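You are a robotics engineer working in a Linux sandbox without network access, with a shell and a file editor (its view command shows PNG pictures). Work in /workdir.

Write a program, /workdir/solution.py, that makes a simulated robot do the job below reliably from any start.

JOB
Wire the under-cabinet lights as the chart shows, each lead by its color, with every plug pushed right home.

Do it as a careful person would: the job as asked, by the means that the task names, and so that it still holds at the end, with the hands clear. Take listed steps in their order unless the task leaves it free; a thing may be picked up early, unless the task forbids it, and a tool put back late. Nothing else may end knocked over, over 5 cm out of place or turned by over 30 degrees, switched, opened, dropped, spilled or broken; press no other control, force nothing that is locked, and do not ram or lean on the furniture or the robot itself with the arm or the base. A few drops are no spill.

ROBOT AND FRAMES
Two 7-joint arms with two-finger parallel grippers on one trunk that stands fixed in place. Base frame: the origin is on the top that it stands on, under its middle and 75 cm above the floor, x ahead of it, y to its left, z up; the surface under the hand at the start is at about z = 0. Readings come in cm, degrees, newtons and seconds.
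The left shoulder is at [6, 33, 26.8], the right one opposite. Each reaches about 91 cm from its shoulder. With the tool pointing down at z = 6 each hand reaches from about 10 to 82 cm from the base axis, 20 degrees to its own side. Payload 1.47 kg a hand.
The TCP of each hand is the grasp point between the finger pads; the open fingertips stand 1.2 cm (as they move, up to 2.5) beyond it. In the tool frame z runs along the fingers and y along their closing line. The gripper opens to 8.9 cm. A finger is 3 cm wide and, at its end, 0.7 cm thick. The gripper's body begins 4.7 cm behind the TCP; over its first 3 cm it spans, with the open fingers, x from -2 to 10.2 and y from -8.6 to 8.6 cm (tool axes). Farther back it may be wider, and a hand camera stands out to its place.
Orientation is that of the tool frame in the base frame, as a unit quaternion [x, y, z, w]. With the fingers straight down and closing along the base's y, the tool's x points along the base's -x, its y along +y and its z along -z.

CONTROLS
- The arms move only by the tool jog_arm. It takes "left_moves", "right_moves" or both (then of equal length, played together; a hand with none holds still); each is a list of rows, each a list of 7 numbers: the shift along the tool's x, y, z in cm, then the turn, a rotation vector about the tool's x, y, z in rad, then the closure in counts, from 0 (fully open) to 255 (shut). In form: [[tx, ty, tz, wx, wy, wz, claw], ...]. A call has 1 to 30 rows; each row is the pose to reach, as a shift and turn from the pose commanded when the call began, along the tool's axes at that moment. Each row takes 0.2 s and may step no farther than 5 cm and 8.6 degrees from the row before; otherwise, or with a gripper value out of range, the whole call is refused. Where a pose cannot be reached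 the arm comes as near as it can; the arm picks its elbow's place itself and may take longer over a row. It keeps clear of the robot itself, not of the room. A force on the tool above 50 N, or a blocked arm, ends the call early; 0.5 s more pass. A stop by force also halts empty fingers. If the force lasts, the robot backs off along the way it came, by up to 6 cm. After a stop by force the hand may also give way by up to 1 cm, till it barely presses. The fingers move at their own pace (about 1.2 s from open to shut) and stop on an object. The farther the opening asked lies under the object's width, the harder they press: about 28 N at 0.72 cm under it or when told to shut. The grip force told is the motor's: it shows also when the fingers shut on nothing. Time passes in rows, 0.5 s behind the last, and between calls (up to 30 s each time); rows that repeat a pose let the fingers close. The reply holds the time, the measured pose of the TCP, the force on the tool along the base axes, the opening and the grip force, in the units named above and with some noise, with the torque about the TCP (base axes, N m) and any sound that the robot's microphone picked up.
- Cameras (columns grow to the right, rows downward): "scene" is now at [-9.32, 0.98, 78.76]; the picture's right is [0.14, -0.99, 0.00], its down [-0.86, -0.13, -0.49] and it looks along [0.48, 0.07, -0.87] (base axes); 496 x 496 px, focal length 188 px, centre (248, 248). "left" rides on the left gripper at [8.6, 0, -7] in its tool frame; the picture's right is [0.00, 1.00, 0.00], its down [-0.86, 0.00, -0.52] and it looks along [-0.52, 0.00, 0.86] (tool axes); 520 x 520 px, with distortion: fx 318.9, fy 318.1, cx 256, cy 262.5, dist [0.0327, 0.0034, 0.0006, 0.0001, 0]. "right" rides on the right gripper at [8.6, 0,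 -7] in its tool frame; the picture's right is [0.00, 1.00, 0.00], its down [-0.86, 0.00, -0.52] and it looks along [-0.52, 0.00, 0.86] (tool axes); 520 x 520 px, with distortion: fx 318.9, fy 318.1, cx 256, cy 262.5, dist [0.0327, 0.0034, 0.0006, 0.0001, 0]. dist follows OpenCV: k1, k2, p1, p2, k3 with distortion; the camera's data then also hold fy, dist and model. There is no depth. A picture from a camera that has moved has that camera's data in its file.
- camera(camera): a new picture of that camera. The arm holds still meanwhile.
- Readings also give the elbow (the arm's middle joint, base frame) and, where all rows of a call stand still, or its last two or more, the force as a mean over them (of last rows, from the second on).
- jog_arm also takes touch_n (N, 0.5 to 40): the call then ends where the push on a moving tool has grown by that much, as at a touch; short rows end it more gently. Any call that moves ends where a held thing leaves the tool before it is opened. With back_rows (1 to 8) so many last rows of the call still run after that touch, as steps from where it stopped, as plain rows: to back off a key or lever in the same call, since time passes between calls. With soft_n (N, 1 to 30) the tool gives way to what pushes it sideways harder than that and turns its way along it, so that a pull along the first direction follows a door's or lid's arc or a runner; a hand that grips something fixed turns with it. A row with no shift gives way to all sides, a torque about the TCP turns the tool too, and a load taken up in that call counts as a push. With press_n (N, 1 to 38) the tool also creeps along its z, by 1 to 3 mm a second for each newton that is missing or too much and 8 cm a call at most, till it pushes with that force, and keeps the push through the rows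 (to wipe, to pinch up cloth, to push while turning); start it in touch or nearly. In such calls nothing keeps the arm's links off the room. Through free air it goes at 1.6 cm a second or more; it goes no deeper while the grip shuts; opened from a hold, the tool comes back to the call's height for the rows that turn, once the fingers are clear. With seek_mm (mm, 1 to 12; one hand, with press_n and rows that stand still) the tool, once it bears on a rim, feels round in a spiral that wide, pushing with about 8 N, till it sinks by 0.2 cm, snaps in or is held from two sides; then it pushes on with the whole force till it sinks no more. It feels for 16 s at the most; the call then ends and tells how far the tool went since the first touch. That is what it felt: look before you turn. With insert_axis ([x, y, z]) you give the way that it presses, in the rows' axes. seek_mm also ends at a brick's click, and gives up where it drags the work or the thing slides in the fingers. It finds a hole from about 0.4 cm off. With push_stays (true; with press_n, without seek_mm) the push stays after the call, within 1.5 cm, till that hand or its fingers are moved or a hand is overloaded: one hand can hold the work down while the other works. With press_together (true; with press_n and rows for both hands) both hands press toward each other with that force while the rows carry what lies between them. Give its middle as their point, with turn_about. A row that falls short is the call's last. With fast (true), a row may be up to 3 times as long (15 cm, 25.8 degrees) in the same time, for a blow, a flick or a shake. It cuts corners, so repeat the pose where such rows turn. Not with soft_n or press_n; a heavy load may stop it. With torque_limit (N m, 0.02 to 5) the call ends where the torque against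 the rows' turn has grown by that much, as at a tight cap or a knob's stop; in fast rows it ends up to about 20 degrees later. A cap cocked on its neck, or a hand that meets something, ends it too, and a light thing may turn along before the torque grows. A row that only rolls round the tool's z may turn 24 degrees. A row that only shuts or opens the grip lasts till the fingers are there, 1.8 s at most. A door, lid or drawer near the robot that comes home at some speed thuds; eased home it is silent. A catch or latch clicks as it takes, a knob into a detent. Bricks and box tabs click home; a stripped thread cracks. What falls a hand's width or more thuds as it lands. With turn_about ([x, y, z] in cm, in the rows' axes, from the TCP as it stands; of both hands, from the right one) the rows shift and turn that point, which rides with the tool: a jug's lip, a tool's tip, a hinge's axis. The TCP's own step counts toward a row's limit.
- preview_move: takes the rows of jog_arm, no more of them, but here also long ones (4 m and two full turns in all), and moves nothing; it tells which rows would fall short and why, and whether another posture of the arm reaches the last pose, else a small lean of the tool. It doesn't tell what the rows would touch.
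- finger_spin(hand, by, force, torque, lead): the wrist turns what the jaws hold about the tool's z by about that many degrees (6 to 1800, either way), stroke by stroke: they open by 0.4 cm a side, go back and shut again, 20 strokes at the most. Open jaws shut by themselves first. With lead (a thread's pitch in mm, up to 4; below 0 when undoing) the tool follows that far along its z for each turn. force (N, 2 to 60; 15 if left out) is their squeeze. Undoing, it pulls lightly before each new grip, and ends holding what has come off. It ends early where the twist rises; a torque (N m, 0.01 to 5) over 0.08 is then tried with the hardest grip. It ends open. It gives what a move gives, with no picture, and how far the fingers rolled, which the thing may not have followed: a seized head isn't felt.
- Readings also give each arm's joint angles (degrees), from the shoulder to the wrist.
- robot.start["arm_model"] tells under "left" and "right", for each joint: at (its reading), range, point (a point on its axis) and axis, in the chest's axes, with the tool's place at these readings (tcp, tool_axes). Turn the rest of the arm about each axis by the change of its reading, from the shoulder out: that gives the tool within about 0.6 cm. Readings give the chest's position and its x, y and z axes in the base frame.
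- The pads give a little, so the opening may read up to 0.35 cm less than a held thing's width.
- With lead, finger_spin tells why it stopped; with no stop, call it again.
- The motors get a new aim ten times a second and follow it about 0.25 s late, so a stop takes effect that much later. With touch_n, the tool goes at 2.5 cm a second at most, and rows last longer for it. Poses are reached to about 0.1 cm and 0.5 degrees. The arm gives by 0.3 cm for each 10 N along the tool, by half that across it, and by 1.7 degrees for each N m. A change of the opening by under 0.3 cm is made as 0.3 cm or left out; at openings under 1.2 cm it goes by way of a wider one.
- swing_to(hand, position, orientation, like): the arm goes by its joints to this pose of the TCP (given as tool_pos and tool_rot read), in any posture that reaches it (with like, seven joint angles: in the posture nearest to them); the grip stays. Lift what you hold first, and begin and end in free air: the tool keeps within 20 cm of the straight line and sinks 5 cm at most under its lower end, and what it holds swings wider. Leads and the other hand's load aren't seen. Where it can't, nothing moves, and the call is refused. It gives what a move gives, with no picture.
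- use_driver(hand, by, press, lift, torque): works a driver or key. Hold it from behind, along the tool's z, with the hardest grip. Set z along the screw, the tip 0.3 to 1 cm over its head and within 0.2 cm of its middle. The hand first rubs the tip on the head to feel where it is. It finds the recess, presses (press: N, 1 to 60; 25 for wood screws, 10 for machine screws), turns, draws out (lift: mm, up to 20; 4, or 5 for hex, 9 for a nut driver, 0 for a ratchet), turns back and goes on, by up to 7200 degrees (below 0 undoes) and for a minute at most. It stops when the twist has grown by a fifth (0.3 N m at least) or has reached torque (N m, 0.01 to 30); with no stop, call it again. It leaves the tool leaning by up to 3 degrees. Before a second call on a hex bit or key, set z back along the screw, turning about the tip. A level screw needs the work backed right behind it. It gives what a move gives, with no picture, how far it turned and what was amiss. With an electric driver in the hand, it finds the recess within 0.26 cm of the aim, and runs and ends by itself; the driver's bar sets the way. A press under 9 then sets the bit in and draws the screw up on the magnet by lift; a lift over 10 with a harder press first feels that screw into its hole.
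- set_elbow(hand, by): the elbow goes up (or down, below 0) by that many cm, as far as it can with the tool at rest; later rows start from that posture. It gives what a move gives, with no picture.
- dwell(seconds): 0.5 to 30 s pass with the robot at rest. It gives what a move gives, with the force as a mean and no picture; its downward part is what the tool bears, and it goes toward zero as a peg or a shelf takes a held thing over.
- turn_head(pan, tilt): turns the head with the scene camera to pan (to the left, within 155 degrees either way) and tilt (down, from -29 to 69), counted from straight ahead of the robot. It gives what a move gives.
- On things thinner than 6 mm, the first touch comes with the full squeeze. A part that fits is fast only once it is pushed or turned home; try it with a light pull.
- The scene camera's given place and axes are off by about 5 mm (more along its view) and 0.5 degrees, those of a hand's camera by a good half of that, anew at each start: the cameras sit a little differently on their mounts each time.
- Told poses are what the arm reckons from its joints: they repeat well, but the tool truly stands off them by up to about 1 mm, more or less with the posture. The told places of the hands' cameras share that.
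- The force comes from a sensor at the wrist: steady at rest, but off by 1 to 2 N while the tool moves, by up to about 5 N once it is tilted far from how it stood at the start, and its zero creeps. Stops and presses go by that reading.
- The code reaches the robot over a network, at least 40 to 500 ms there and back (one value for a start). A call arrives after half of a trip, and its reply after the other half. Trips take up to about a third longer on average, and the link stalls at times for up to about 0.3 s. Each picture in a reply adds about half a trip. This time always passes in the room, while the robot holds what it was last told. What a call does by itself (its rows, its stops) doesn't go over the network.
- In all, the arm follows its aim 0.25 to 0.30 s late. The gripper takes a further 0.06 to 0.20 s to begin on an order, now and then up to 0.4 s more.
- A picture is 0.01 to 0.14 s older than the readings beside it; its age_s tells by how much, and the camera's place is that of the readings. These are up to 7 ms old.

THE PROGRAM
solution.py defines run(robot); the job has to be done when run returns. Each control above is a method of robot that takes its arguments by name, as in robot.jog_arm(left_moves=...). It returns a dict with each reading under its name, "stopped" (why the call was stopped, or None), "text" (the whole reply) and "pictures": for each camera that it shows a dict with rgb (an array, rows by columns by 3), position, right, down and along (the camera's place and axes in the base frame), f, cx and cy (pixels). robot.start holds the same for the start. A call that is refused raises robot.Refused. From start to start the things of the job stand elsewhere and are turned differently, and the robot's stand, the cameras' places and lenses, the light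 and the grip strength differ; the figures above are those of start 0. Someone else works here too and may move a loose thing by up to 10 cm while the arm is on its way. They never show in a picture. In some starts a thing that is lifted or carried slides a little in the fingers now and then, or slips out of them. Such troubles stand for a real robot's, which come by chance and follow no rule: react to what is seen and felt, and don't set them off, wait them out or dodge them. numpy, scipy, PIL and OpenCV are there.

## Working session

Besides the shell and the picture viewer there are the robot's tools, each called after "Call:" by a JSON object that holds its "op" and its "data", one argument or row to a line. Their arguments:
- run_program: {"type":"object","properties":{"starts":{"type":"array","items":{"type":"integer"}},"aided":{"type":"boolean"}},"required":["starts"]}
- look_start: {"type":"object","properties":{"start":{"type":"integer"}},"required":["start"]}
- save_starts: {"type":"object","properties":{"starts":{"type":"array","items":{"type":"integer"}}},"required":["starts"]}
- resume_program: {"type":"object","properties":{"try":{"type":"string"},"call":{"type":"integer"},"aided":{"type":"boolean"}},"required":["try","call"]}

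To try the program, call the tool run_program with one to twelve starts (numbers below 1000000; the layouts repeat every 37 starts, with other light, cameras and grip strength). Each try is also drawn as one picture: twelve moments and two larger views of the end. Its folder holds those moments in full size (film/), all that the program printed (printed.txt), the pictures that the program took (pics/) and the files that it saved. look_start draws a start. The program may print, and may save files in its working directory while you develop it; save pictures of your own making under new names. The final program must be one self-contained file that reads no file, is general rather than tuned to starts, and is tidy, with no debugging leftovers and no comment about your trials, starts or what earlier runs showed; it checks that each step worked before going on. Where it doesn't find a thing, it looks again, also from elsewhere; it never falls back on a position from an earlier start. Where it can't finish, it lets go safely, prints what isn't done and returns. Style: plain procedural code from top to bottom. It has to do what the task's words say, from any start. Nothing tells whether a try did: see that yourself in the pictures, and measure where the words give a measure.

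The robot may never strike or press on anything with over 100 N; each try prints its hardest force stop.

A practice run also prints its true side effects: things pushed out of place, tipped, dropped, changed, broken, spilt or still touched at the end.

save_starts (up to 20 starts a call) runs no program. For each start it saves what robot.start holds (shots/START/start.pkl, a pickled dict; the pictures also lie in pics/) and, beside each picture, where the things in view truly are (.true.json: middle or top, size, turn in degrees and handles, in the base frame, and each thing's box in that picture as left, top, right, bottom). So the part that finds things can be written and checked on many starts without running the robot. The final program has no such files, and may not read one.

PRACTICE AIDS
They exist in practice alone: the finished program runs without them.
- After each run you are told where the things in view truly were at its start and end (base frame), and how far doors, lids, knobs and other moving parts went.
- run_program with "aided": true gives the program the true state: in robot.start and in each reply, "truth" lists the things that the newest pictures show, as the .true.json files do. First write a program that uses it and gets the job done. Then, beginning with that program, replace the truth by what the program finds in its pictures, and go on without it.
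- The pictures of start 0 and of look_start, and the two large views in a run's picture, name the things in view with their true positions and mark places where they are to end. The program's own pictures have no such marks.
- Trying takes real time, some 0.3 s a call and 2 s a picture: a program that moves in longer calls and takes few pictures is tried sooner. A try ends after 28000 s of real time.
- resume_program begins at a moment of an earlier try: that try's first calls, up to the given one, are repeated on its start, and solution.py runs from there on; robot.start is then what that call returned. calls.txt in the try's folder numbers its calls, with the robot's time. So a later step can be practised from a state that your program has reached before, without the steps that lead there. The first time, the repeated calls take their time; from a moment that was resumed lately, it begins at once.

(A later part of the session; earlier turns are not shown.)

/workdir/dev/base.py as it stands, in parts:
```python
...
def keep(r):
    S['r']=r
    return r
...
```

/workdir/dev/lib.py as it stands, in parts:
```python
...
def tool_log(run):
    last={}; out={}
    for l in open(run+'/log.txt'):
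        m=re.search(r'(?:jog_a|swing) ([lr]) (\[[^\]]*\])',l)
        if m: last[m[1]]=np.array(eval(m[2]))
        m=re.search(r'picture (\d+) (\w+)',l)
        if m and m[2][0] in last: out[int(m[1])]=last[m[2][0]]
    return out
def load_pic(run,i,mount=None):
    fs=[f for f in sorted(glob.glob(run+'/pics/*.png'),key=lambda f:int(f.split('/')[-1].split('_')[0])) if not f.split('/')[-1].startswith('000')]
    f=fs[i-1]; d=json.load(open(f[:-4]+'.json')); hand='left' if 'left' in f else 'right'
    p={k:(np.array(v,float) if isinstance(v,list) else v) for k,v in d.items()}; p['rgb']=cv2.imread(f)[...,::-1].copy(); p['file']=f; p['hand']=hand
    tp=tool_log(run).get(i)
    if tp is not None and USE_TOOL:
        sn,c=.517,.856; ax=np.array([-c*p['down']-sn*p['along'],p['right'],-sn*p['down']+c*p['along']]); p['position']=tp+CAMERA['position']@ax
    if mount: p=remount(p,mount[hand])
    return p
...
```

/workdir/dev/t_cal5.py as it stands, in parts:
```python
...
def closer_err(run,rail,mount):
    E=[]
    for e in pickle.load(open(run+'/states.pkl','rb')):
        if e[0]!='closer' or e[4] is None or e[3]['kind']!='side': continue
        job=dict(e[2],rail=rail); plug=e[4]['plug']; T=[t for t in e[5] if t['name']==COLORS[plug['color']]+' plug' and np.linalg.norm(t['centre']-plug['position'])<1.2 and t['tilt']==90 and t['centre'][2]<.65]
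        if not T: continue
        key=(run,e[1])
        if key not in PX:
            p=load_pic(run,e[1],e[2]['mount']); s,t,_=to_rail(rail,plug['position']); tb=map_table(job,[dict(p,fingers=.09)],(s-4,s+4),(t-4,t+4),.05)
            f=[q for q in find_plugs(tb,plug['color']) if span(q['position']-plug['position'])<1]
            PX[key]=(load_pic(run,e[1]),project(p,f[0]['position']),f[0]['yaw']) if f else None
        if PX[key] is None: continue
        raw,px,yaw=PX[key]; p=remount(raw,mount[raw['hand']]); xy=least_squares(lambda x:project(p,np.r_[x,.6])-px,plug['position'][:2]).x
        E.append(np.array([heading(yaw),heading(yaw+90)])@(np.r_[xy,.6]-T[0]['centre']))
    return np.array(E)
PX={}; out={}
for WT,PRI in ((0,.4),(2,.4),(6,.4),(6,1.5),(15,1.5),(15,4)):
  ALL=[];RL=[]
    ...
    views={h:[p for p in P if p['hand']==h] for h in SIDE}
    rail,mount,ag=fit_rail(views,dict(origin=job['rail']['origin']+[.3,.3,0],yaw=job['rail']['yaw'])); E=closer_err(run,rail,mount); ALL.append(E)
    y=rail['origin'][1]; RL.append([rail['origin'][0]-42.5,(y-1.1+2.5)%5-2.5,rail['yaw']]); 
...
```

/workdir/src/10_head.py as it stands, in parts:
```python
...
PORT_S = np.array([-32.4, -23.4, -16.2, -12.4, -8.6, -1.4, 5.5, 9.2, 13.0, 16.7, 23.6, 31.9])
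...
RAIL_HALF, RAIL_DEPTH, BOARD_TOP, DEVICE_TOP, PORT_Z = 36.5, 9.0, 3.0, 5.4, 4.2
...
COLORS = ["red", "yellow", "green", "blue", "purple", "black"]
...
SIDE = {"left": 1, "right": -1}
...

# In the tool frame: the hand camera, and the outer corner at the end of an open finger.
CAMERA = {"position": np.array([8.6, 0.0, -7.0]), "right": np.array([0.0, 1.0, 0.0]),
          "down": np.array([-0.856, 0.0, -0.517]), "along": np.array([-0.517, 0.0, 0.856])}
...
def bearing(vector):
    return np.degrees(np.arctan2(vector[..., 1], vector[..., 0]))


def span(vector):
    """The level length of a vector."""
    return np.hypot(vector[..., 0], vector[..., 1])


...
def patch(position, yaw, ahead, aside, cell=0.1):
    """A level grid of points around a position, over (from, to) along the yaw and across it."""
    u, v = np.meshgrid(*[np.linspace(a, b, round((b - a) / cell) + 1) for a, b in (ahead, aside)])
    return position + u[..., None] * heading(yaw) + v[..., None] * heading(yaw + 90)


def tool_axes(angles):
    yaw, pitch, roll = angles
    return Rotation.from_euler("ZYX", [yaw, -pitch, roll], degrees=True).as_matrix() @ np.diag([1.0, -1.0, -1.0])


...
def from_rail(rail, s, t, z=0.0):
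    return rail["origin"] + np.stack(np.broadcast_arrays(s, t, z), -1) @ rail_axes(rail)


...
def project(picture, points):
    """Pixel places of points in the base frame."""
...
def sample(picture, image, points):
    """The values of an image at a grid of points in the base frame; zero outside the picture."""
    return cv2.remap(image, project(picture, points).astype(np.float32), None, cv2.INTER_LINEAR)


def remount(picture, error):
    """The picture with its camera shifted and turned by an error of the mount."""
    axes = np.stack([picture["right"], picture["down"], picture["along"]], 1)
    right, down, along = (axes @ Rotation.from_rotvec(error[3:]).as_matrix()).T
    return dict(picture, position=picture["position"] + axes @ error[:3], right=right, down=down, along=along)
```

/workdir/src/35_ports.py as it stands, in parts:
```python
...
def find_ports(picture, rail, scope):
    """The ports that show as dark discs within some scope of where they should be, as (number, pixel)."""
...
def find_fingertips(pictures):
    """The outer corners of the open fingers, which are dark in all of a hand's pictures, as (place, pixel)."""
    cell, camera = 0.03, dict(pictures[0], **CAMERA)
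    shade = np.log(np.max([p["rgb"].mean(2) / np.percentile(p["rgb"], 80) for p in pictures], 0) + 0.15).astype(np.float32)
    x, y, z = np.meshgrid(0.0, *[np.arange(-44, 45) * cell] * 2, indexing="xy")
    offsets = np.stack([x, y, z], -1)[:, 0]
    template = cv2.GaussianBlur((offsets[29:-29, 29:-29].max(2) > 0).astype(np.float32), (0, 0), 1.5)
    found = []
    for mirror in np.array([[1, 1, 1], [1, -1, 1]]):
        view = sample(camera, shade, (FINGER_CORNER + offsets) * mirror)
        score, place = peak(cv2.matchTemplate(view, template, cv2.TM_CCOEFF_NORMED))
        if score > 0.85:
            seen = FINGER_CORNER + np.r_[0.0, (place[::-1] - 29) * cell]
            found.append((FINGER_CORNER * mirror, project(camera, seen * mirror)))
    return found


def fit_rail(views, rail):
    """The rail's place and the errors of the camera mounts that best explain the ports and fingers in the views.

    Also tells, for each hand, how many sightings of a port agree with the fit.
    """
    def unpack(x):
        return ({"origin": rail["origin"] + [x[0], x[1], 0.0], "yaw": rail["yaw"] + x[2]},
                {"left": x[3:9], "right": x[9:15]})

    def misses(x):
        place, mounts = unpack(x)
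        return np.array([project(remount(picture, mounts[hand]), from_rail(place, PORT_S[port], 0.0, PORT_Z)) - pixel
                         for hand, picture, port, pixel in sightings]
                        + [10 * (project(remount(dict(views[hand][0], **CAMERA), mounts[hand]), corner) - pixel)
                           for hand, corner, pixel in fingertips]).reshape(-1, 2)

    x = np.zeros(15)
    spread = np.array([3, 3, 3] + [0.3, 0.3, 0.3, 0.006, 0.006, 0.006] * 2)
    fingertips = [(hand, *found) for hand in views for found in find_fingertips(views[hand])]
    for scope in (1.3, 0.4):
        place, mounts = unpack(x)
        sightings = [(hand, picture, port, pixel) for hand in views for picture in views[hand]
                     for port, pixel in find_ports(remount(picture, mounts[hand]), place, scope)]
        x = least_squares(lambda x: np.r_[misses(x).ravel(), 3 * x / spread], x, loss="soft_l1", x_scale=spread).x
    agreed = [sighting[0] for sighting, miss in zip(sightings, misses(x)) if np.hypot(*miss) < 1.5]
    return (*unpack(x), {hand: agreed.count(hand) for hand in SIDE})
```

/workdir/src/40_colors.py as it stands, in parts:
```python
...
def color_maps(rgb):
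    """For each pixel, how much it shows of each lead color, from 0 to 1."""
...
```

View /workdir/dev/m1.png

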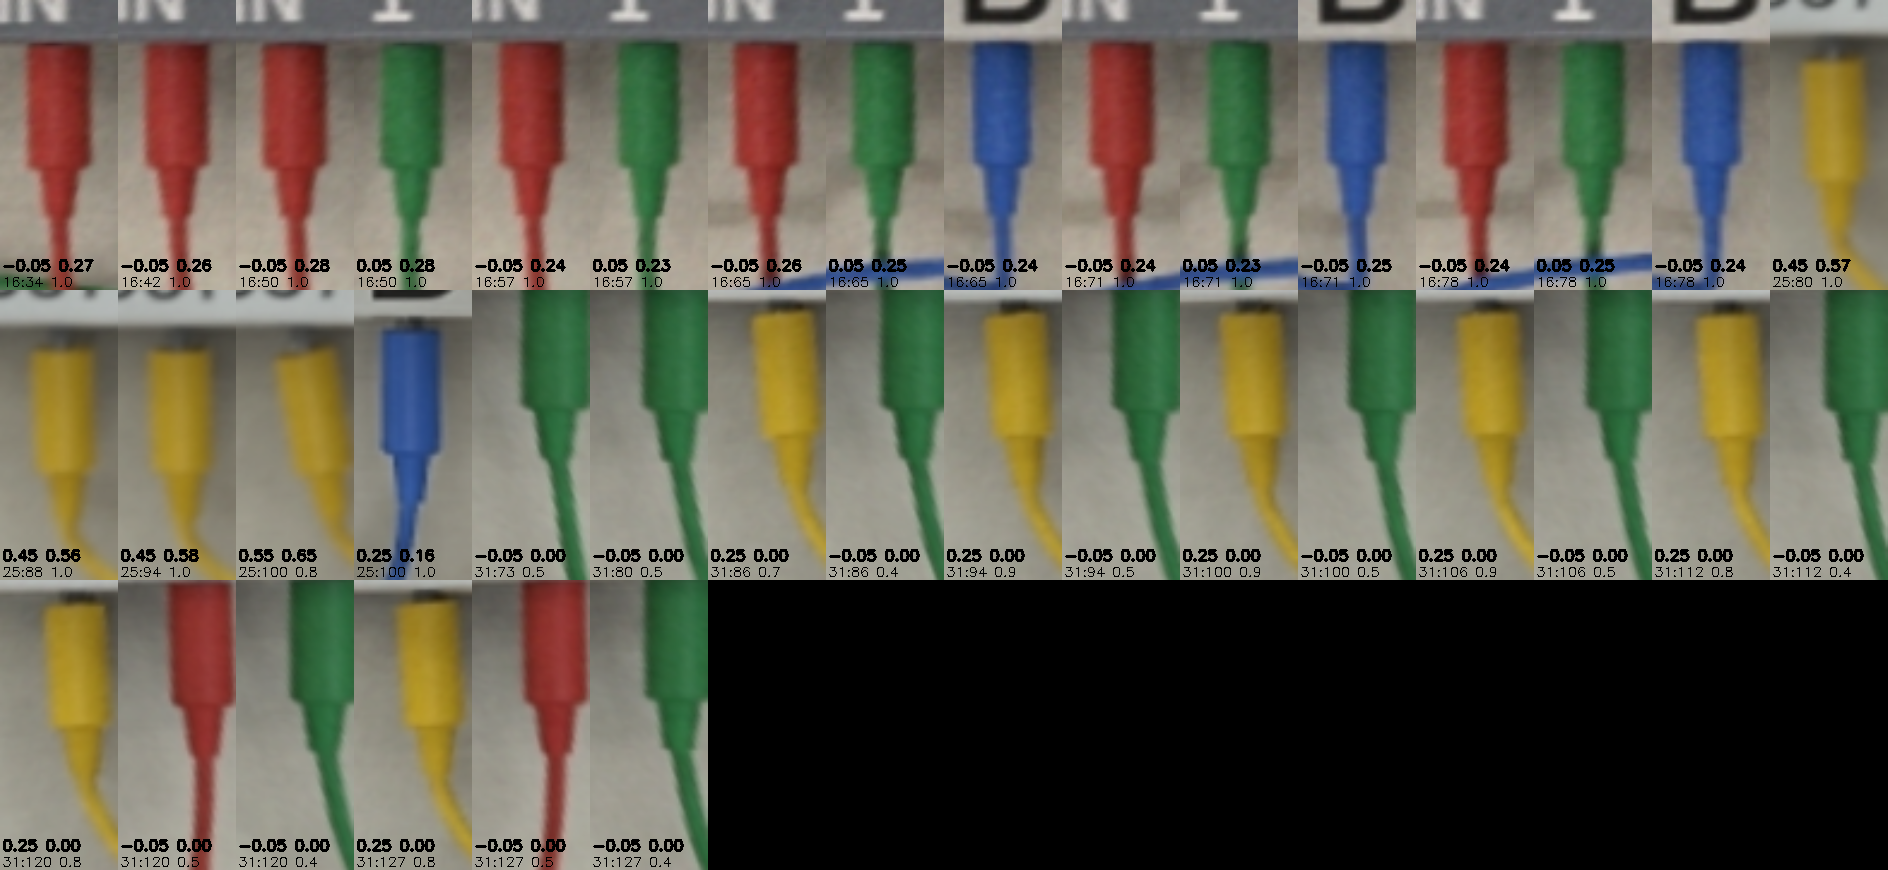

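```bash
cd /workdir && cat > dev/t_cal4.py <<'E'
exec(open('dev/lib.py').read())
out=pickle.load(open('dev/cal010.pkl','rb'))
for run in sorted(out):
    rail,mount=out[run]; P=[load_pic(run,i) for i in range(1,13)]; views={h:[p for p in P if p['hand']==h] for h in SIDE}
    SG=[(p,k,px) for p in P for k,px in find_ports(remount(p,mount[p['hand']]),rail,.5)]; FT=[(h,*f) for h in SIDE for f in find_fingertips(views[h])]
    def cam(p,h,x):
        m=x[3:14] if h=='left' else x[14:25]; q=remount(p,m[:6]); return dict(q,f=q['f']*(1+m[6]),fy=q['fy']*(1+m[6]+m[10]),cx=q['cx']+m[7],cy=q['cy']+m[8],dist=q['dist']+[m[9],0,0,0,0])
    def res(x):
        r=dict(origin=rail['origin']+[x[0],x[1],0],yaw=rail['yaw']+x[2])
        return np.array([project(cam(p,p['hand'],x),from_rail(r,PORT_S[k],0.,PORT_Z))-px for p,k,px in SG]+[3*(project(cam(dict(views[h][0],**CAMERA),h,x),c)-px) for h,c,px in FT])
    for name,f,c,k1,asp in (('base',0,0,0,0),('f+c',.02,8,0,0),('all',.02,8,.03,.01)):
        sp=np.array([3,3,3]+[.3,.3,.3,.006,.006,.006,f,c,c,k1,asp]*2)+1e-7
        x=least_squares(lambda x:np.r_[res(x).ravel(),.5*x/sp],np.zeros(25),loss='soft_l1',x_scale=sp).x
        print(run[9:],name,'rms %.2f'%np.sqrt((res(x)**2).mean()),(rail['origin'][:2]+x[:2]).round(2),round(rail['yaw']+x[2],2),x[6:14].round(3),x[17:25].round(3)) if name!='base' else print(run[9:],'rms %.2f'%np.sqrt((res(x)**2).mean()))
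E
python dev/t_cal4.py
```

```text
start0 rms 0.34
start0 f+c rms 0.27 [42.47  6.09] -0.02 [-0.002  0.003  0.001  0.005 -1.219  1.028 -0.    -0.   ] [ 0.003 -0.008  0.001  0.003 -0.751  0.048  0.     0.   ]
start0 all rms 0.26 [42.47  6.09] -0.03 [-0.003  0.002  0.001  0.006 -1.295  1.172 -0.002 -0.001] [ 0.003 -0.008  0.001  0.002 -0.718 -0.155  0.001  0.001]
start13 rms 0.20
start13 f+c rms 0.17 [ 42.46 -13.89] -0.01 [-0.005 -0.002 -0.003  0.002 -0.286 -0.086 -0.     0.   ] [-0.002 -0.001 -0.     0.002 -0.525  1.029  0.    -0.   ]
start13 all rms 0.16 [ 42.46 -13.89] -0.01 [-0.004 -0.002 -0.003  0.002 -0.288 -0.152 -0.001  0.002] [-0.002 -0.001  0.     0.002 -0.502  0.97   0.    -0.001]
start16 rms 0.47
start16 f+c rms 0.43 [42.48 -3.83] 0.33 [-0.008  0.003 -0.006 -0.003 -0.377  1.181 -0.     0.   ] [-0.001 -0.005 -0.002  0.005 -0.243  0.233 -0.    -0.   ]
start16 all rms 0.40 [42.48 -3.83] 0.34 [-0.007  0.003 -0.006 -0.002 -0.612  1.202 -0.004  0.004] [-0.001 -0.005 -0.001  0.007 -0.438  0.142 -0.002 -0.002]
start25 rms 0.27
start25 f+c rms 0.25 [42.47 -3.91] -0.02 [-0.001 -0.    -0.01   0.003  0.157 -0.896 -0.     0.   ] [-0.002 -0.    -0.     0.002 -0.274  0.9   -0.    -0.   ]
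start25 all rms 0.19 [42.48 -3.91] -0.01 [ 0.001 -0.    -0.009  0.003  0.137 -1.252 -0.     0.005] [-0.003 -0.001  0.     0.004 -0.433  1.014 -0.004 -0.002]
start3 rms 0.30
start3 f+c rms 0.22 [42.48 -3.88] 0.02 [-0.001  0.001 -0.004  0.    -1.02   0.022  0.     0.   ] [-0.003 -0.001 -0.     0.004  0.332  1.809  0.    -0.   ]
start3 all rms 0.21 [42.48 -3.88] 0.02 [ 0.     0.001 -0.004  0.    -1.047 -0.119  0.001  0.001] [-0.002 -0.001 -0.     0.003  0.225  1.366  0.004  0.   ]
start31 rms 1.29
start31 f+c rms 0.72 [42.54 -3.93] 0.12 [ 0.016  0.001  0.003  0.022 -4.539 -0.622 -0.    -0.   ] [-0.006  0.    -0.003  0.012  1.726 -1.906 -0.    -0.   ]
start31 all rms 0.70 [42.54 -3.94] 0.12 [ 0.011  0.001  0.003  0.023 -4.639  0.607 -0.005 -0.004] [-0.006  0.    -0.003  0.013  1.788 -2.067 -0.004 -0.003]
start8 rms 0.22
start8 f+c rms 0.17 [ 42.49 -13.91] 0.02 [-0.003  0.002  0.002  0.004 -0.315 -0.834 -0.     0.   ] [-0.001 -0.001  0.001  0.001 -0.145  1.774  0.    -0.   ]
start8 all rms 0.14 [ 42.49 -13.91] 0.02 [-0.002  0.002  0.002  0.005 -0.321 -0.774 -0.002  0.001] [-0.002 -0.001  0.001  0.002  0.048  1.488 -0.002 -0.004]
start9 rms 0.32
start9 f+c rms 0.31 [42.44 16.06] 0.02 [ 0.001  0.    -0.001  0.     1.07  -0.745 -0.    -0.   ] [ 0.003 -0.002 -0.     0.002 -0.061 -0.322 -0.     0.   ]
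start9 all rms 0.30 [42.44 16.06] 0.02 [ 0.001 -0.    -0.001  0.001  0.911 -0.711 -0.003 -0.002] [ 0.003 -0.002 -0.     0.003 -0.072 -0.162 -0.003  0.002]
```

```bash
cd /workdir && cat > dev/t_tool3.py <<'E'
exec(open('dev/lib.py').read())
import matplotlib; matplotlib.use('Agg'); import matplotlib.pyplot as plt
USE_TOOL=False
fig,A=plt.subplots(2,4,figsize=(18,9))
for j,st in enumerate((31,16,25,8)):
  run=f'runs/010_start{st}'; T=tool_log(run)
  for k,hand in enumerate(SIDE):
    Q=[]
    for i in T:
        p=load_pic(run,i)
        if p['hand']!=hand: continue
        sn,c=.517,.856; ax=np.array([-c*p['down']-sn*p['along'],p['right'],-sn*p['down']+c*p['along']]); d=p['position']-CAMERA['position']@ax-T[i]; Q.append(np.r_[T[i],d,bearing(ax[0])])
    Q=np.array(Q); A[k,j].quiver(Q[:,0],Q[:,1],Q[:,3],Q[:,4],Q[:,6],scale=1.5,cmap='hsv'); A[k,j].set_title(f'{st} {hand}')
plt.tight_layout(); plt.savefig('dev/m1.png',dpi=80)
E
python dev/t_tool3.py
```

```text
Traceback (most recent call last):
  File "/workdir/dev/t_tool3.py", line 2, in <module>
    import matplotlib; matplotlib.use('Agg'); import matplotlib.pyplot as plt
    ^^^^^^^^^^^^^^^^^
ModuleNotFoundError: No module named 'matplotlib'
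```

```bash
cd /workdir && cat > dev/t_tool3.py <<'E'
exec(open('dev/lib.py').read())
USE_TOOL=False
for j,st in enumerate((31,16,25,8)):
  run=f'runs/010_start{st}'; T=tool_log(run)
  for k,hand in enumerate(SIDE):
    Q=[]
    for i in T:
        p=load_pic(run,i)
        if p['hand']!=hand: continue
        sn,c=.517,.856; ax=np.array([-c*p['down']-sn*p['along'],p['right'],-sn*p['down']+c*p['along']]); d=p['position']-CAMERA['position']@ax-T[i]; Q.append(np.r_[T[i],d,ax.ravel()])
    Q=np.array(Q); d=Q[:,3:6]
    for name,X in (('const',np.ones((len(Q),1))),('pos',np.c_[np.ones(len(Q)),Q[:,:3]]),('axes',np.c_[np.ones(len(Q)),Q[:,6:]])):
        B=np.linalg.lstsq(X,d,rcond=None)[0]; print(st,hand,name,(d-X@B).std(0),B.T.round(4).ravel() if name!='axes' else '')
E
python dev/t_tool3.py
```

```text
31 left const [0.026 0.026 0.018] [ 0.052  0.1   -0.013]
31 left pos [0.022 0.026 0.018] [ 0.074 -0.001  0.001  0.     0.117 -0.001  0.    -0.     0.002 -0.    -0.    -0.   ]
31 left axes [0.016 0.023 0.015] 
31 right const [0.023 0.021 0.021] [ 0.075 -0.048 -0.015]
31 right pos [0.018 0.019 0.019] [ 0.106 -0.001 -0.001 -0.    -0.098  0.001  0.     0.001  0.02  -0.001 -0.001 -0.001]
31 right axes [0.016 0.018 0.019] 
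16 left const [0.026 0.023 0.021] [-0.09   0.07  -0.018]
16 left pos [0.016 0.02  0.019] [-0.062 -0.002  0.002  0.     0.052 -0.    -0.001  0.001  0.035 -0.001  0.    -0.   ]
16 left axes [0.012 0.016 0.019] 
16 right const [0.022 0.02  0.019] [ 0.098  0.076 -0.011]
16 right pos [0.019 0.017 0.018] [ 0.113 -0.001 -0.001  0.     0.112 -0.001  0.001  0.     0.006 -0.    -0.    -0.   ]
16 right axes [0.012 0.014 0.015] 
25 left const [0.019 0.021 0.015] [-0.108  0.03  -0.018]
25 left pos [0.017 0.019 0.015] [-0.12  -0.     0.001  0.    -0.03   0.002  0.     0.    -0.006 -0.001 -0.     0.   ]
25 left axes [0.014 0.018 0.014] 
25 right const [0.022 0.02  0.018] [ 0.075  0.102 -0.019]
25 right pos [0.02  0.019 0.018] [ 0.108 -0.001 -0.     0.     0.141 -0.001  0.     0.     0.012 -0.001 -0.    -0.   ]
25 right axes [0.017 0.016 0.018] 
8 left const [0.026 0.021 0.015] [ 0.094  0.082 -0.018]
8 left pos [0.023 0.02  0.015] [ 0.169 -0.002  0.001 -0.     0.025  0.002 -0.     0.    -0.004 -0.    -0.    -0.   ]
8 left axes [0.017 0.019 0.015] 
8 right const [0.023 0.018 0.015] [ 0.069 -0.083 -0.013]
8 right pos [0.02  0.015 0.014] [ 0.08  -0.001 -0.001 -0.    -0.018 -0.002  0.    -0.     0.003 -0.001 -0.    -0.   ]
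8 right axes [0.017 0.014 0.013] 
```

```bash
cd /workdir && cat > dev/t_cal4.py <<'E'
exec(open('dev/lib.py').read())
out=pickle.load(open('dev/cal010.pkl','rb'))
for run in sorted(out):
    rail,mount=out[run]; P=[load_pic(run,i) for i in range(1,13)]
    for h in SIDE:
        V=[p for p in P if p['hand']==h]; SG=[(p,k,px) for p in V for k,px in find_ports(remount(p,mount[h]),rail,.5)]; FT=find_fingertips(V)
        def cam(p,x): q=remount(p,x[6:12]); return dict(q,f=q['f']*(1+x[12]),fy=q['fy']*(1+x[12]))
        def res(x):
            R=Rotation.from_rotvec(np.radians(x[3:6])).as_matrix(); pt=lambda k:R@(from_rail(rail,PORT_S[k],0.,PORT_Z)-rail['origin'])+rail['origin']+x[:3]
            return np.array([project(cam(p,x),pt(k))-px for p,k,px in SG]+[5*(project(cam(dict(V[0],**CAMERA),x),c)-px) for c,px in FT])
        txt=''
        for name,z,tilt,f in (('xy',0,0,0),('z',.3,0,0),('tilt',.3,.5,0),('f',.3,.5,.02)):
            sp=np.array([3,3,z,tilt,tilt,3,.3,.3,.3,.006,.006,.006,f])+1e-7
            x=least_squares(lambda x:np.r_[res(x).ravel(),.5*x/sp],np.zeros(13),loss='soft_l1',x_scale=sp).x; txt+=' %.2f'%np.sqrt((res(x)**2).mean())
            if name=='tilt': keep=x
        print(run[9:],h,txt,(rail['origin']+keep[:3]).round(2),(keep[3:6]+[0,0,rail['yaw']]).round(2),keep[9:12].round(3),x[12].round(3))
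E
python dev/t_cal4.py
```

```text
start0 left  0.32 0.22 0.22 0.19 [42.46  6.05  0.06] [-0.    0.    0.01] [-0.002  0.004  0.   ] 0.004
start0 right  0.23 0.23 0.20 0.20 [42.44  6.12  0.01] [0.12 0.   0.08] [ 0.004 -0.003  0.001] 0.001
start13 left  0.18 0.17 0.16 0.16 [ 42.46 -13.9    0.01] [0.03 0.   0.02] [-0.005 -0.002 -0.003] 0.001
start13 right  0.21 0.17 0.17 0.17 [ 42.45 -13.89   0.04] [-0.02 -0.   -0.  ] [-0.     0.001 -0.   ] 0.001
start16 left  0.45 0.41 0.41 0.35 [42.52 -3.84 -0.04] [0.03 0.   0.28] [-0.004  0.003 -0.006] 0.009
start16 right  0.30 0.25 0.24 0.24 [42.41 -3.83  0.05] [-0.06 -0.    0.22] [-0.001 -0.005 -0.002] -0.001
start25 left  0.24 0.24 0.24 0.23 [42.45 -3.91 -0.01] [ 0.03 -0.   -0.06] [-0.002 -0.001 -0.009] 0.003
start25 right  0.27 0.16 0.16 0.15 [42.48 -3.91  0.05] [0.01 0.   0.04] [-0.002  0.001  0.   ] 0.002
start3 left  0.24 0.24 0.23 0.23 [42.48 -3.88 -0.  ] [0.04 0.   0.13] [-0.001  0.005 -0.005] 0.001
start3 right  0.37 0.29 0.28 0.24 [42.47 -3.89  0.05] [-0.06  0.   -0.09] [-0.002 -0.003  0.   ] 0.006
start31 left  1.33 0.86 0.85 0.75 [42.48 -4.07  0.25] [-0.17 -0.    0.3 ] [0.001 0.008 0.   ] 0.017
start31 right  0.25 0.15 0.15 0.14 [42.47 -3.85  0.05] [ 0.03 -0.    0.01] [-0.013 -0.    -0.002] 0.002
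start8 left  0.17 0.16 0.16 0.14 [ 42.48 -13.9    0.01] [0.03 0.   0.06] [-0.005  0.003  0.001] 0.004
start8 right  0.25 0.11 0.11 0.11 [ 42.48 -13.91   0.06] [-0.   -0.   -0.03] [ 0.    -0.002  0.001] -0.0
start9 left  0.40 0.39 0.38 0.35 [42.4  16.07  0.03] [-0.02 -0.    0.06] [-0.002 -0.001 -0.001] -0.006
start9 right  0.19 0.19 0.17 0.16 [42.45 16.06 -0.01] [-0.07  0.   -0.01] [ 0.001 -0.002 -0.   ] 0.003
```

```bash
cd /workdir && cat > dev/t_cal6.py <<'E'
exec(open('dev/lib.py').read())
out=pickle.load(open('dev/cal010.pkl','rb'))
for run in ('runs/010_start31','runs/010_start16'):
    rail=dict(origin=np.array([42.48,-3.9,0]),yaw=0.)
    P=[load_pic(run,i) for i in range(1,6)]; FT=find_fingertips(P)
    print([ (project(dict(P[0],**CAMERA),c)-px).round(1) for c,px in FT], [[(project(dict(p,**CAMERA),c)-px).round(1).tolist() for c,px in find_fingertips([p])] for p in P])
    for p in P:
        f=find_ports(remount(p,out[run][1]['left']),out[run][0],.6)
        print(' '.join('%d@%d,%d(%.1f,%.1f)'%(k,*px,*(project(p,from_rail(rail,PORT_S[k],0.,PORT_Z))-px)) for k,px in f))
E
python dev/t_cal6.py; grep -m 14 '#' runs/010_start31/log.txt | cut -c1-150
```

```text
[array([-8.3, -3.3]), array([-5.1, -3.7])] [[[-15.1, -1.4], [-5.0, -3.9]], [[-5.2, -3.8]], [[-9.9, 0.7]], [[-8.2, -3.3], [-5.1, -3.8]], [[-8.1, -3.8], [-5.1, -3.8]]]
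2@341,238(-0.2,-2.3) 3@289,231(0.5,-2.6) 4@231,224(1.4,-2.9) 5@105,207(3.8,-3.5)
2@363,294(-1.1,-2.9) 3@342,281(-1.0,-3.1) 4@317,267(-0.8,-3.3) 5@255,232(-0.1,-3.7) 6@165,181(1.5,-3.9) 7@94,140(3.3,-3.9)
3@492,324(-5.7,-5.7) 5@288,321(-2.2,-5.8) 6@163,321(-0.5,-5.9)
3@491,176(-1.8,-3.4) 4@412,193(-1.1,-3.6) 5@288,220(0.3,-4.1) 6@192,240(1.4,-4.5) 7@147,250(1.8,-4.6) 8@105,259(2.3,-4.7) 9@66,267(2.7,-4.7)
4@459,226(-1.3,-3.5) 5@372,226(-0.6,-3.8) 6@289,226(0.0,-4.3) 7@245,226(0.4,-4.4) 8@199,226(0.9,-4.5) 9@155,225(1.3,-4.7) 10@70,225(2.2,-5.1)
[array([-13.8,  -0.3]), array([3. , 1.4])] [[[-22.7, 1.7], [3.1, 1.2]], [[3.0, 1.3]], [[-13.0, -0.3], [3.1, 1.0]], [[-13.7, -0.4], [3.0, 1.3]], [[-13.6, -0.7], [3.0, 1.3]]]
2@345,222(-5.7,3.6) 3@288,214(-4.3,4.3) 4@226,204(-2.7,5.0) 5@89,183(1.3,6.6)
0@439,324(-3.8,-0.1) 2@373,284(-3.8,1.1) 3@352,271(-3.8,1.4) 4@326,255(-3.5,1.9) 5@261,215(-2.8,3.3) 6@164,156(-0.8,6.0) 7@86,108(1.9,8.8)
3@492,301(-10.0,0.7) 4@418,301(-9.5,0.1) 5@280,300(-5.2,0.8) 6@149,300(-1.6,1.1) 7@78,299(0.0,1.4)
3@492,157(-13.0,6.5) 4@407,177(-9.1,5.6) 5@278,206(-4.2,4.6) 6@180,228(-1.2,3.8) 7@135,238(-0.2,3.7) 8@92,247(0.7,3.6) 9@54,256(1.4,3.4)
4@463,211(-7.4,2.0) 5@371,211(-5.1,2.3) 6@284,211(-3.4,2.5) 7@239,211(-2.7,2.6) 8@192,211(-1.8,2.7) 9@146,211(-1.1,3.0) 10@59,210(0.4,3.3)
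      # 1 4.0 jog_a r [37.71, -37.61, 31.42] F [-0.5, 0.1, 0.2] w 8.87 J [26, -35, -25, 131, -14, 82, -69]   
      # 2 7.5 jog_a r [32.9, -59.89, 30.01] F [-0.1, -0.2, 0.3] w 8.87 J [-5, -24, -33, 124, -13, 76, -13]   
      # 3 10.3 jog_a l [36.05, 4.39, 13.95] F [0.0, 0.0, 0.2] w 8.87 J [42, -7, 14, 146, -52, 41, -69]   
      # 4 picture 1 left
      # 5 13.2 jog_a l [37.49, -7.54, 15.02] F [-0.1, -0.1, -0.2] w 8.87 J [48, 21, 18, 106, -36, 71, -52]   
      # 6 picture 2 left
      # 7 17.0 jog_a l [39.3, -4.24, 10.92] F [0.1, 0.3, 0.2] w 8.87 J [24, 16, 26, 120, -10, 46, -124]   
      # 8 picture 3 left
      # 9 20.3 jog_a l [36.41, -2.7, 14.99] F [0.2, 0.1, -0.3] w 8.87 J [26, -5, 26, 145, -44, 19, -108]   
      # 10 picture 4 left
      # 11 23.1 jog_a l [34.19, -12.32, 20.15] F [0.1, 0.2, -0.2] w 8.87 J [34, 9, 32, 115, -29, 52, -97]   
      # 12 picture 5 left
      # 13 26.1 jog_a l [47.17, -3.23, 38.62] F [0.2, 0.0, 0.0] w 8.87 J [22, 6, 26, 88, -14, 77, -130]   
      # 14 picture 6 left
```

```bash
cd /workdir && python - <<'E'
s=open('src/10_head.py').read()
a=s.index('def remount'); 
s=s[:a]+'''def camera_at(picture, position, axes, error):
    """The picture as taken by the hand camera with the tool in this pose, given the error of its mount."""
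    mount = np.stack([CAMERA["right"], CAMERA["down"], CAMERA["along"]], 1)
    right, down, along = (axes @ mount @ Rotation.from_rotvec(error[3:]).as_matrix()).T
    return dict(picture, position=position + axes @ (CAMERA["position"] + mount @ error[:3]), right=right, down=down, along=along)
'''
s=s.replace('Rotation.from_euler("ZYX", [yaw, -pitch, roll], degrees=True)','Rotation.from_euler("ZXY", [yaw, roll, -pitch], degrees=True)')
open('src/10_head.py','w').write(s)
s=open('src/35_ports.py').read()
a=s.index('def fit_rail')
s=s[:a]+'''def fit_rail(views, rail):
    """The rail's place and the errors of each hand that best explain the ports and fingertips in the views.

    A hand's errors are the shift and turn of its camera's mount and the shift of its readings.
    Also tells, for each hand, how many sightings of a port agree with the fit.
    """
    def unpack(x):
        return ({"origin": rail["origin"] + [x[0], x[1], 0.0], "yaw": rail["yaw"] + x[2]},
                {"left": x[3:12], "right": x[12:]})

    def misses(x):
        place, errors = unpack(x)
        ports = [project(in_base_frame(picture, errors[hand]), from_rail(place, PORT_S[port], 0.0, PORT_Z)) - pixel
                 for hand, picture, port, pixel in sightings]
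        tips = [10 * (project(in_tool_frame(views[hand][0], errors[hand]), corner) - pixel) for hand, corner, pixel in fingertips]
        return np.reshape(ports + tips, (-1, 2))

    x = np.zeros(21)
    spread = np.r_[3, 3, 3, np.tile(np.repeat([0.3, 0.006, 0.15], 3), 2)]
    fingertips = [(hand, *found) for hand in views for found in find_fingertips(views[hand])]
    for scope in (1.3, 0.4):
        place, errors = unpack(x)
        sightings = [(hand, picture, port, pixel) for hand in views for picture in views[hand]
                     for port, pixel in find_ports(in_base_frame(picture, errors[hand]), place, scope)]
        x = least_squares(lambda x: np.r_[misses(x).ravel(), 2 * x / spread], x, loss="soft_l1", x_scale=spread).x
    agreed = [sighting[0] for sighting, miss in zip(sightings, misses(x)) if np.hypot(*miss) < 2]
    return (*unpack(x), {hand: agreed.count(hand) for hand in SIDE})
'''
s=s.replace('dict(pictures[0], **CAMERA)','in_tool_frame(pictures[0], np.zeros(9))')
open('src/35_ports.py','w').write(s)
s=open('src/10_head.py').read()
a=s.index('def camera_at')
s=s[:a]+'''def in_tool_frame(picture, errors):
    """A hand's picture with its camera's place and axes in the tool frame, given that hand's errors."""
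    right, down, along = Rotation.from_rotvec(errors[3:6]).as_matrix().T @ CAMERA_AXES
    return dict(picture, position=CAMERA_PLACE + errors[:3] @ CAMERA_AXES, right=right, down=down, along=along)


def in_base_frame(picture, errors):
    """The same in the base frame, by the tool's pose as it read when the picture was taken."""
    camera, (position, axes) = in_tool_frame(picture, errors), picture["tool"]
    return dict(camera, position=position + errors[6:] + axes @ camera["position"],
                **{name: axes @ camera[name] for name in ("right", "down", "along")})
'''
a=s.index('# In the tool frame'); b=s.index('FINGER_CORNER')
s=s[:a]+'''# In the tool frame: the hand camera with its right, down and along, and the outer corner of an open finger.
CAMERA_PLACE = np.array([8.6, 0.0, -7.0])
CAMERA_AXES = np.array([[0.0, 1.0, 0.0], [-0.856, 0.0, -0.517], [-0.517, 0.0, 0.856]])
'''+s[b:]
open('src/10_head.py','w').write(s)
s=open('dev/lib.py').read()
a=s.index('    tp=tool_log'); b=s.index('    return p\n')
s=s[:a]+'''    p['tool']=(tool_log(run)[i],np.stack([p['right'],p['down'],p['along']],1)@CAMERA_AXES); p['fingers']=.16
    if mount: p=in_base_frame(p,np.r_[mount[hand],0,0,0][:9])
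'''+s[b:]
open('dev/lib.py','w').write(s)
s=open('dev/t_cal5.py').read()
s=s.replace("p=remount(raw,mount[raw['hand']])","p=in_base_frame(raw,mount[raw['hand']])").replace("((0,.4),(2,.4),(6,.4),(6,1.5),(15,1.5),(15,4))","((6,1.5),)").replace("ALL.append(E)","ALL.append(E); print(run[9:],rail,ag,mount['left'],mount['right'])")
open('dev/t_cal5.py','w').write(s)
E
python dev/t_cal5.py
cat > dev/t_seat.py <<'E'
exec(open('dev/lib.py').read())
def plug_gap(picture, shown, rail, port):
    t, s = np.meshgrid(np.arange(-2.4, 1.0, 0.05), np.arange(-3.0, 3.0, 0.05))
    points = from_rail(rail, PORT_S[port] + s, t, PORT_Z)
    own = cv2.blur(sample(picture, shown, points), (1, 15))
    across = np.where(np.abs(s[:, 0]) < 0.8, own[:, 8:24].mean(1), 0)
    if across.max() < 0.6: return None
    middle = np.flatnonzero(across > 0.9*across.max()).mean()
    i=int(round(middle))
    front = t[0, 24] + 0.05 * np.minimum.accumulate(np.clip(own[i, 24:] / across.max(), 0, 1)).sum()
    logs = cv2.blur(np.log(sample(picture, picture["rgb"], points) + 20.0), (2, 9))
    steps = np.linalg.norm(logs[:, 2:] - logs[:, :-2], axis=2)[np.abs(s[:, 0] - s[i, 0]) > 0.85]
    e=np.sqrt(steps).mean(0)
    e=np.where(np.abs(t[0,1:-1])<.7,e,0)
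    return t[0,1:-1][e.argmax()] - front, t[0,1:-1][e.argmax()], across.max()
CAL=pickle.load(open('dev/cal010.pkl','rb')); R=[]; ims=[]
for run in sorted(CAL):
    rail,mount=CAL[run]; SV=[e for e in pickle.load(open(run+'/states.pkl','rb')) if e[0]=='survey']
    for e in SV[2::2]:
        job=e[2]; P=[load_pic(run,e[1]-i,mount) for i in range(2)]; M=[color_maps(p['rgb']) for p in P]
        for port in job['filled']:
            c=[k for k in range(6) if port in job['ports'][k]][0]; home=from_rail(rail,PORT_S[port],-1.35,4.2)
            k=int(np.argmin([span(p['position']-home) for p in P])); 
            T=[t for t in e[4] if t['name']==COLORS[c]+' plug' and np.linalg.norm(t['centre']-home)<1.5]
            r=plug_gap(P[k],np.ascontiguousarray(M[k][...,c]),rail,port); tr=41.15-T[0]['centre'][0] if T else -1
            if r is None: print('absent',run,e[1],port,tr); continue
            R.append((tr,*r,c,port))
            if (tr>.12 or r[0]>.12) and len(ims)<48:
                g=patch(home,rail['yaw'],(-4,2.5),(-1.2,1.2),.05); v=sample(P[k],P[k]['rgb'],g).transpose(1,0,2)[::-1,::-1]; v=cv2.resize(np.clip(v*(170/np.percentile(P[k]['rgb'],75)),0,255).astype(np.uint8),None,fx=2.4,fy=2.4); cv2.putText(v,'%.2f %.2f'%(tr,r[0]),(2,290),0,.5,(0,0,0),2); cv2.putText(v,'%s:%d %.2f'%(run[14:],e[1],r[1]),(2,306),0,.45,(0,0,0),1); ims.append(v)
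R=np.array(R); H=R[R[:,0]<.12]; print(len(H),'home gap',np.percentile(H[:,1],[0,1,50,90,99,100]),'body',np.percentile(H[:,3],[0,1,10,50]),'edge',np.percentile(H[:,2],[0,1,50,99,100]))
for c in np.unique(H[:,4]): h=H[H[:,4]==c]; print(COLORS[int(c)],h[:,1].mean().round(2),h[:,1].std().round(2),h[:,1].max().round(2))
print(R[R[:,0]>.12][:,:2].T)
while len(ims)%16: ims.append(ims[0]*0)
cv2.imwrite('dev/m1.png',np.vstack([np.hstack(ims[i:i+16]) for i in range(0,len(ims),16)])[...,::-1])
E
python dev/t_seat.py
```

```text
start0 {'origin': array([42.457,  6.078,  0.   ]), 'yaw': np.float64(-0.009991610215248185)} {'left': 31, 'right': 30} [-0.143 -0.006  0.391 -0.001  0.003  0.    -0.009  0.036 -0.042] [ 0.167  0.047  0.351  0.003 -0.004  0.001  0.01  -0.035 -0.014]
start13 {'origin': array([ 42.445, -13.897,   0.   ]), 'yaw': np.float64(-0.005888115842812534)} {'left': 24, 'right': 24} [-0.023  0.124 -0.231 -0.004 -0.002 -0.003  0.001  0.007  0.   ] [-0.116  0.126  0.075  0.     0.001 -0.     0.    -0.006 -0.029]
start16 {'origin': array([42.464, -3.836,  0.   ]), 'yaw': np.float64(0.25328887672932077)} {'left': 30, 'right': 28} [-0.198  0.084  0.532 -0.003  0.002 -0.005 -0.049  0.012  0.042] [-0.423  0.031  0.093 -0.    -0.004 -0.002  0.05  -0.011 -0.029]
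start25 {'origin': array([42.458, -3.913,  0.   ]), 'yaw': np.float64(-0.03920705971757024)} {'left': 30, 'right': 29} [-0.012 -0.301 -0.006 -0.002 -0.001 -0.009  0.011 -0.002  0.01 ] [-0.061  0.042 -0.19  -0.001 -0.     0.    -0.011  0.003 -0.042]
start3 {'origin': array([42.474, -3.884,  0.   ]), 'yaw': np.float64(0.005864369360713342)} {'left': 30, 'right': 27} [-0.015 -0.269 -0.017  0.     0.003 -0.005 -0.001  0.009  0.004] [-0.105 -0.161 -0.23  -0.001 -0.001 -0.     0.002 -0.008 -0.035]
start31 {'origin': array([42.492, -3.969,  0.   ]), 'yaw': np.float64(0.09063431488063763)} {'left': 23, 'right': 26} [-0.254 -0.077  0.102  0.002  0.003  0.001 -0.006  0.129 -0.233] [ 0.078 -0.023  0.151 -0.011  0.001 -0.002  0.007 -0.12  -0.029]
start8 {'origin': array([ 42.471, -13.915,   0.   ]), 'yaw': np.float64(-0.012725651257275001)} {'left': 24, 'right': 22} [-0.172 -0.054  0.177 -0.004  0.001  0.002  0.012  0.004  0.003] [-0.132  0.026  0.119  0.001 -0.001  0.001 -0.011 -0.003 -0.049]
start9 {'origin': array([42.415, 16.071,  0.   ]), 'yaw': np.float64(0.06775771399310604)} {'left': 28, 'right': 28} [ 0.071 -0.134 -0.212 -0.001 -0.001 -0.001  0.015 -0.004 -0.021] [-0.116 -0.297  0.53   0.001 -0.001 -0.001 -0.014  0.005 -0.01 ]
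6 1.5 mean [-0.018 -0.005] std [0.091 0.067] max lat [0.06 0.1  0.1  0.25 0.12 0.2  0.06 0.16] rail [0.046 0.037 0.099] [0.085 0.069 0.253]
absent runs/010_start0 78 6 -1
absent runs/010_start25 80 2 -1
absent runs/010_start25 88 2 -1
absent runs/010_start25 88 6 -1
absent runs/010_start25 94 2 -1
absent runs/010_start25 94 6 -1
absent runs/010_start25 100 2 -1
absent runs/010_start25 100 6 -1
absent runs/010_start31 112 3 -1
absent runs/010_start31 120 3 -1
absent runs/010_start31 127 3 -1
absent runs/010_start9 82 6 -1
absent runs/010_start9 89 6 -1
absent runs/010_start9 96 6 -1
absent runs/010_start9 102 6 -1
absent runs/010_start9 108 6 -1
absent runs/010_start9 114 6 -1
absent runs/010_start9 120 6 -1
absent runs/010_start9 128 6 -1
529 home gap [-0.519 -0.468  0.03   0.12   0.177  0.363] body [0.987 0.998 1.    1.   ] edge [-0.15 -0.1   0.05  0.3   0.35]
red 0.04 0.05 0.16
yellow 0.02 0.02 0.07
green 0.08 0.06 0.18
blue 0.06 0.05 0.28
purple 0.03 0.05 0.36
black -0.19 0.22 0.07
[[0.45  0.45  0.45  0.55  0.25  0.25  0.25  0.25  0.25  0.25  0.25  0.25 ]
 [0.455 0.5   0.47  0.519 0.24  0.165 0.178 0.186 0.182 0.207 0.209 0.158]]
```

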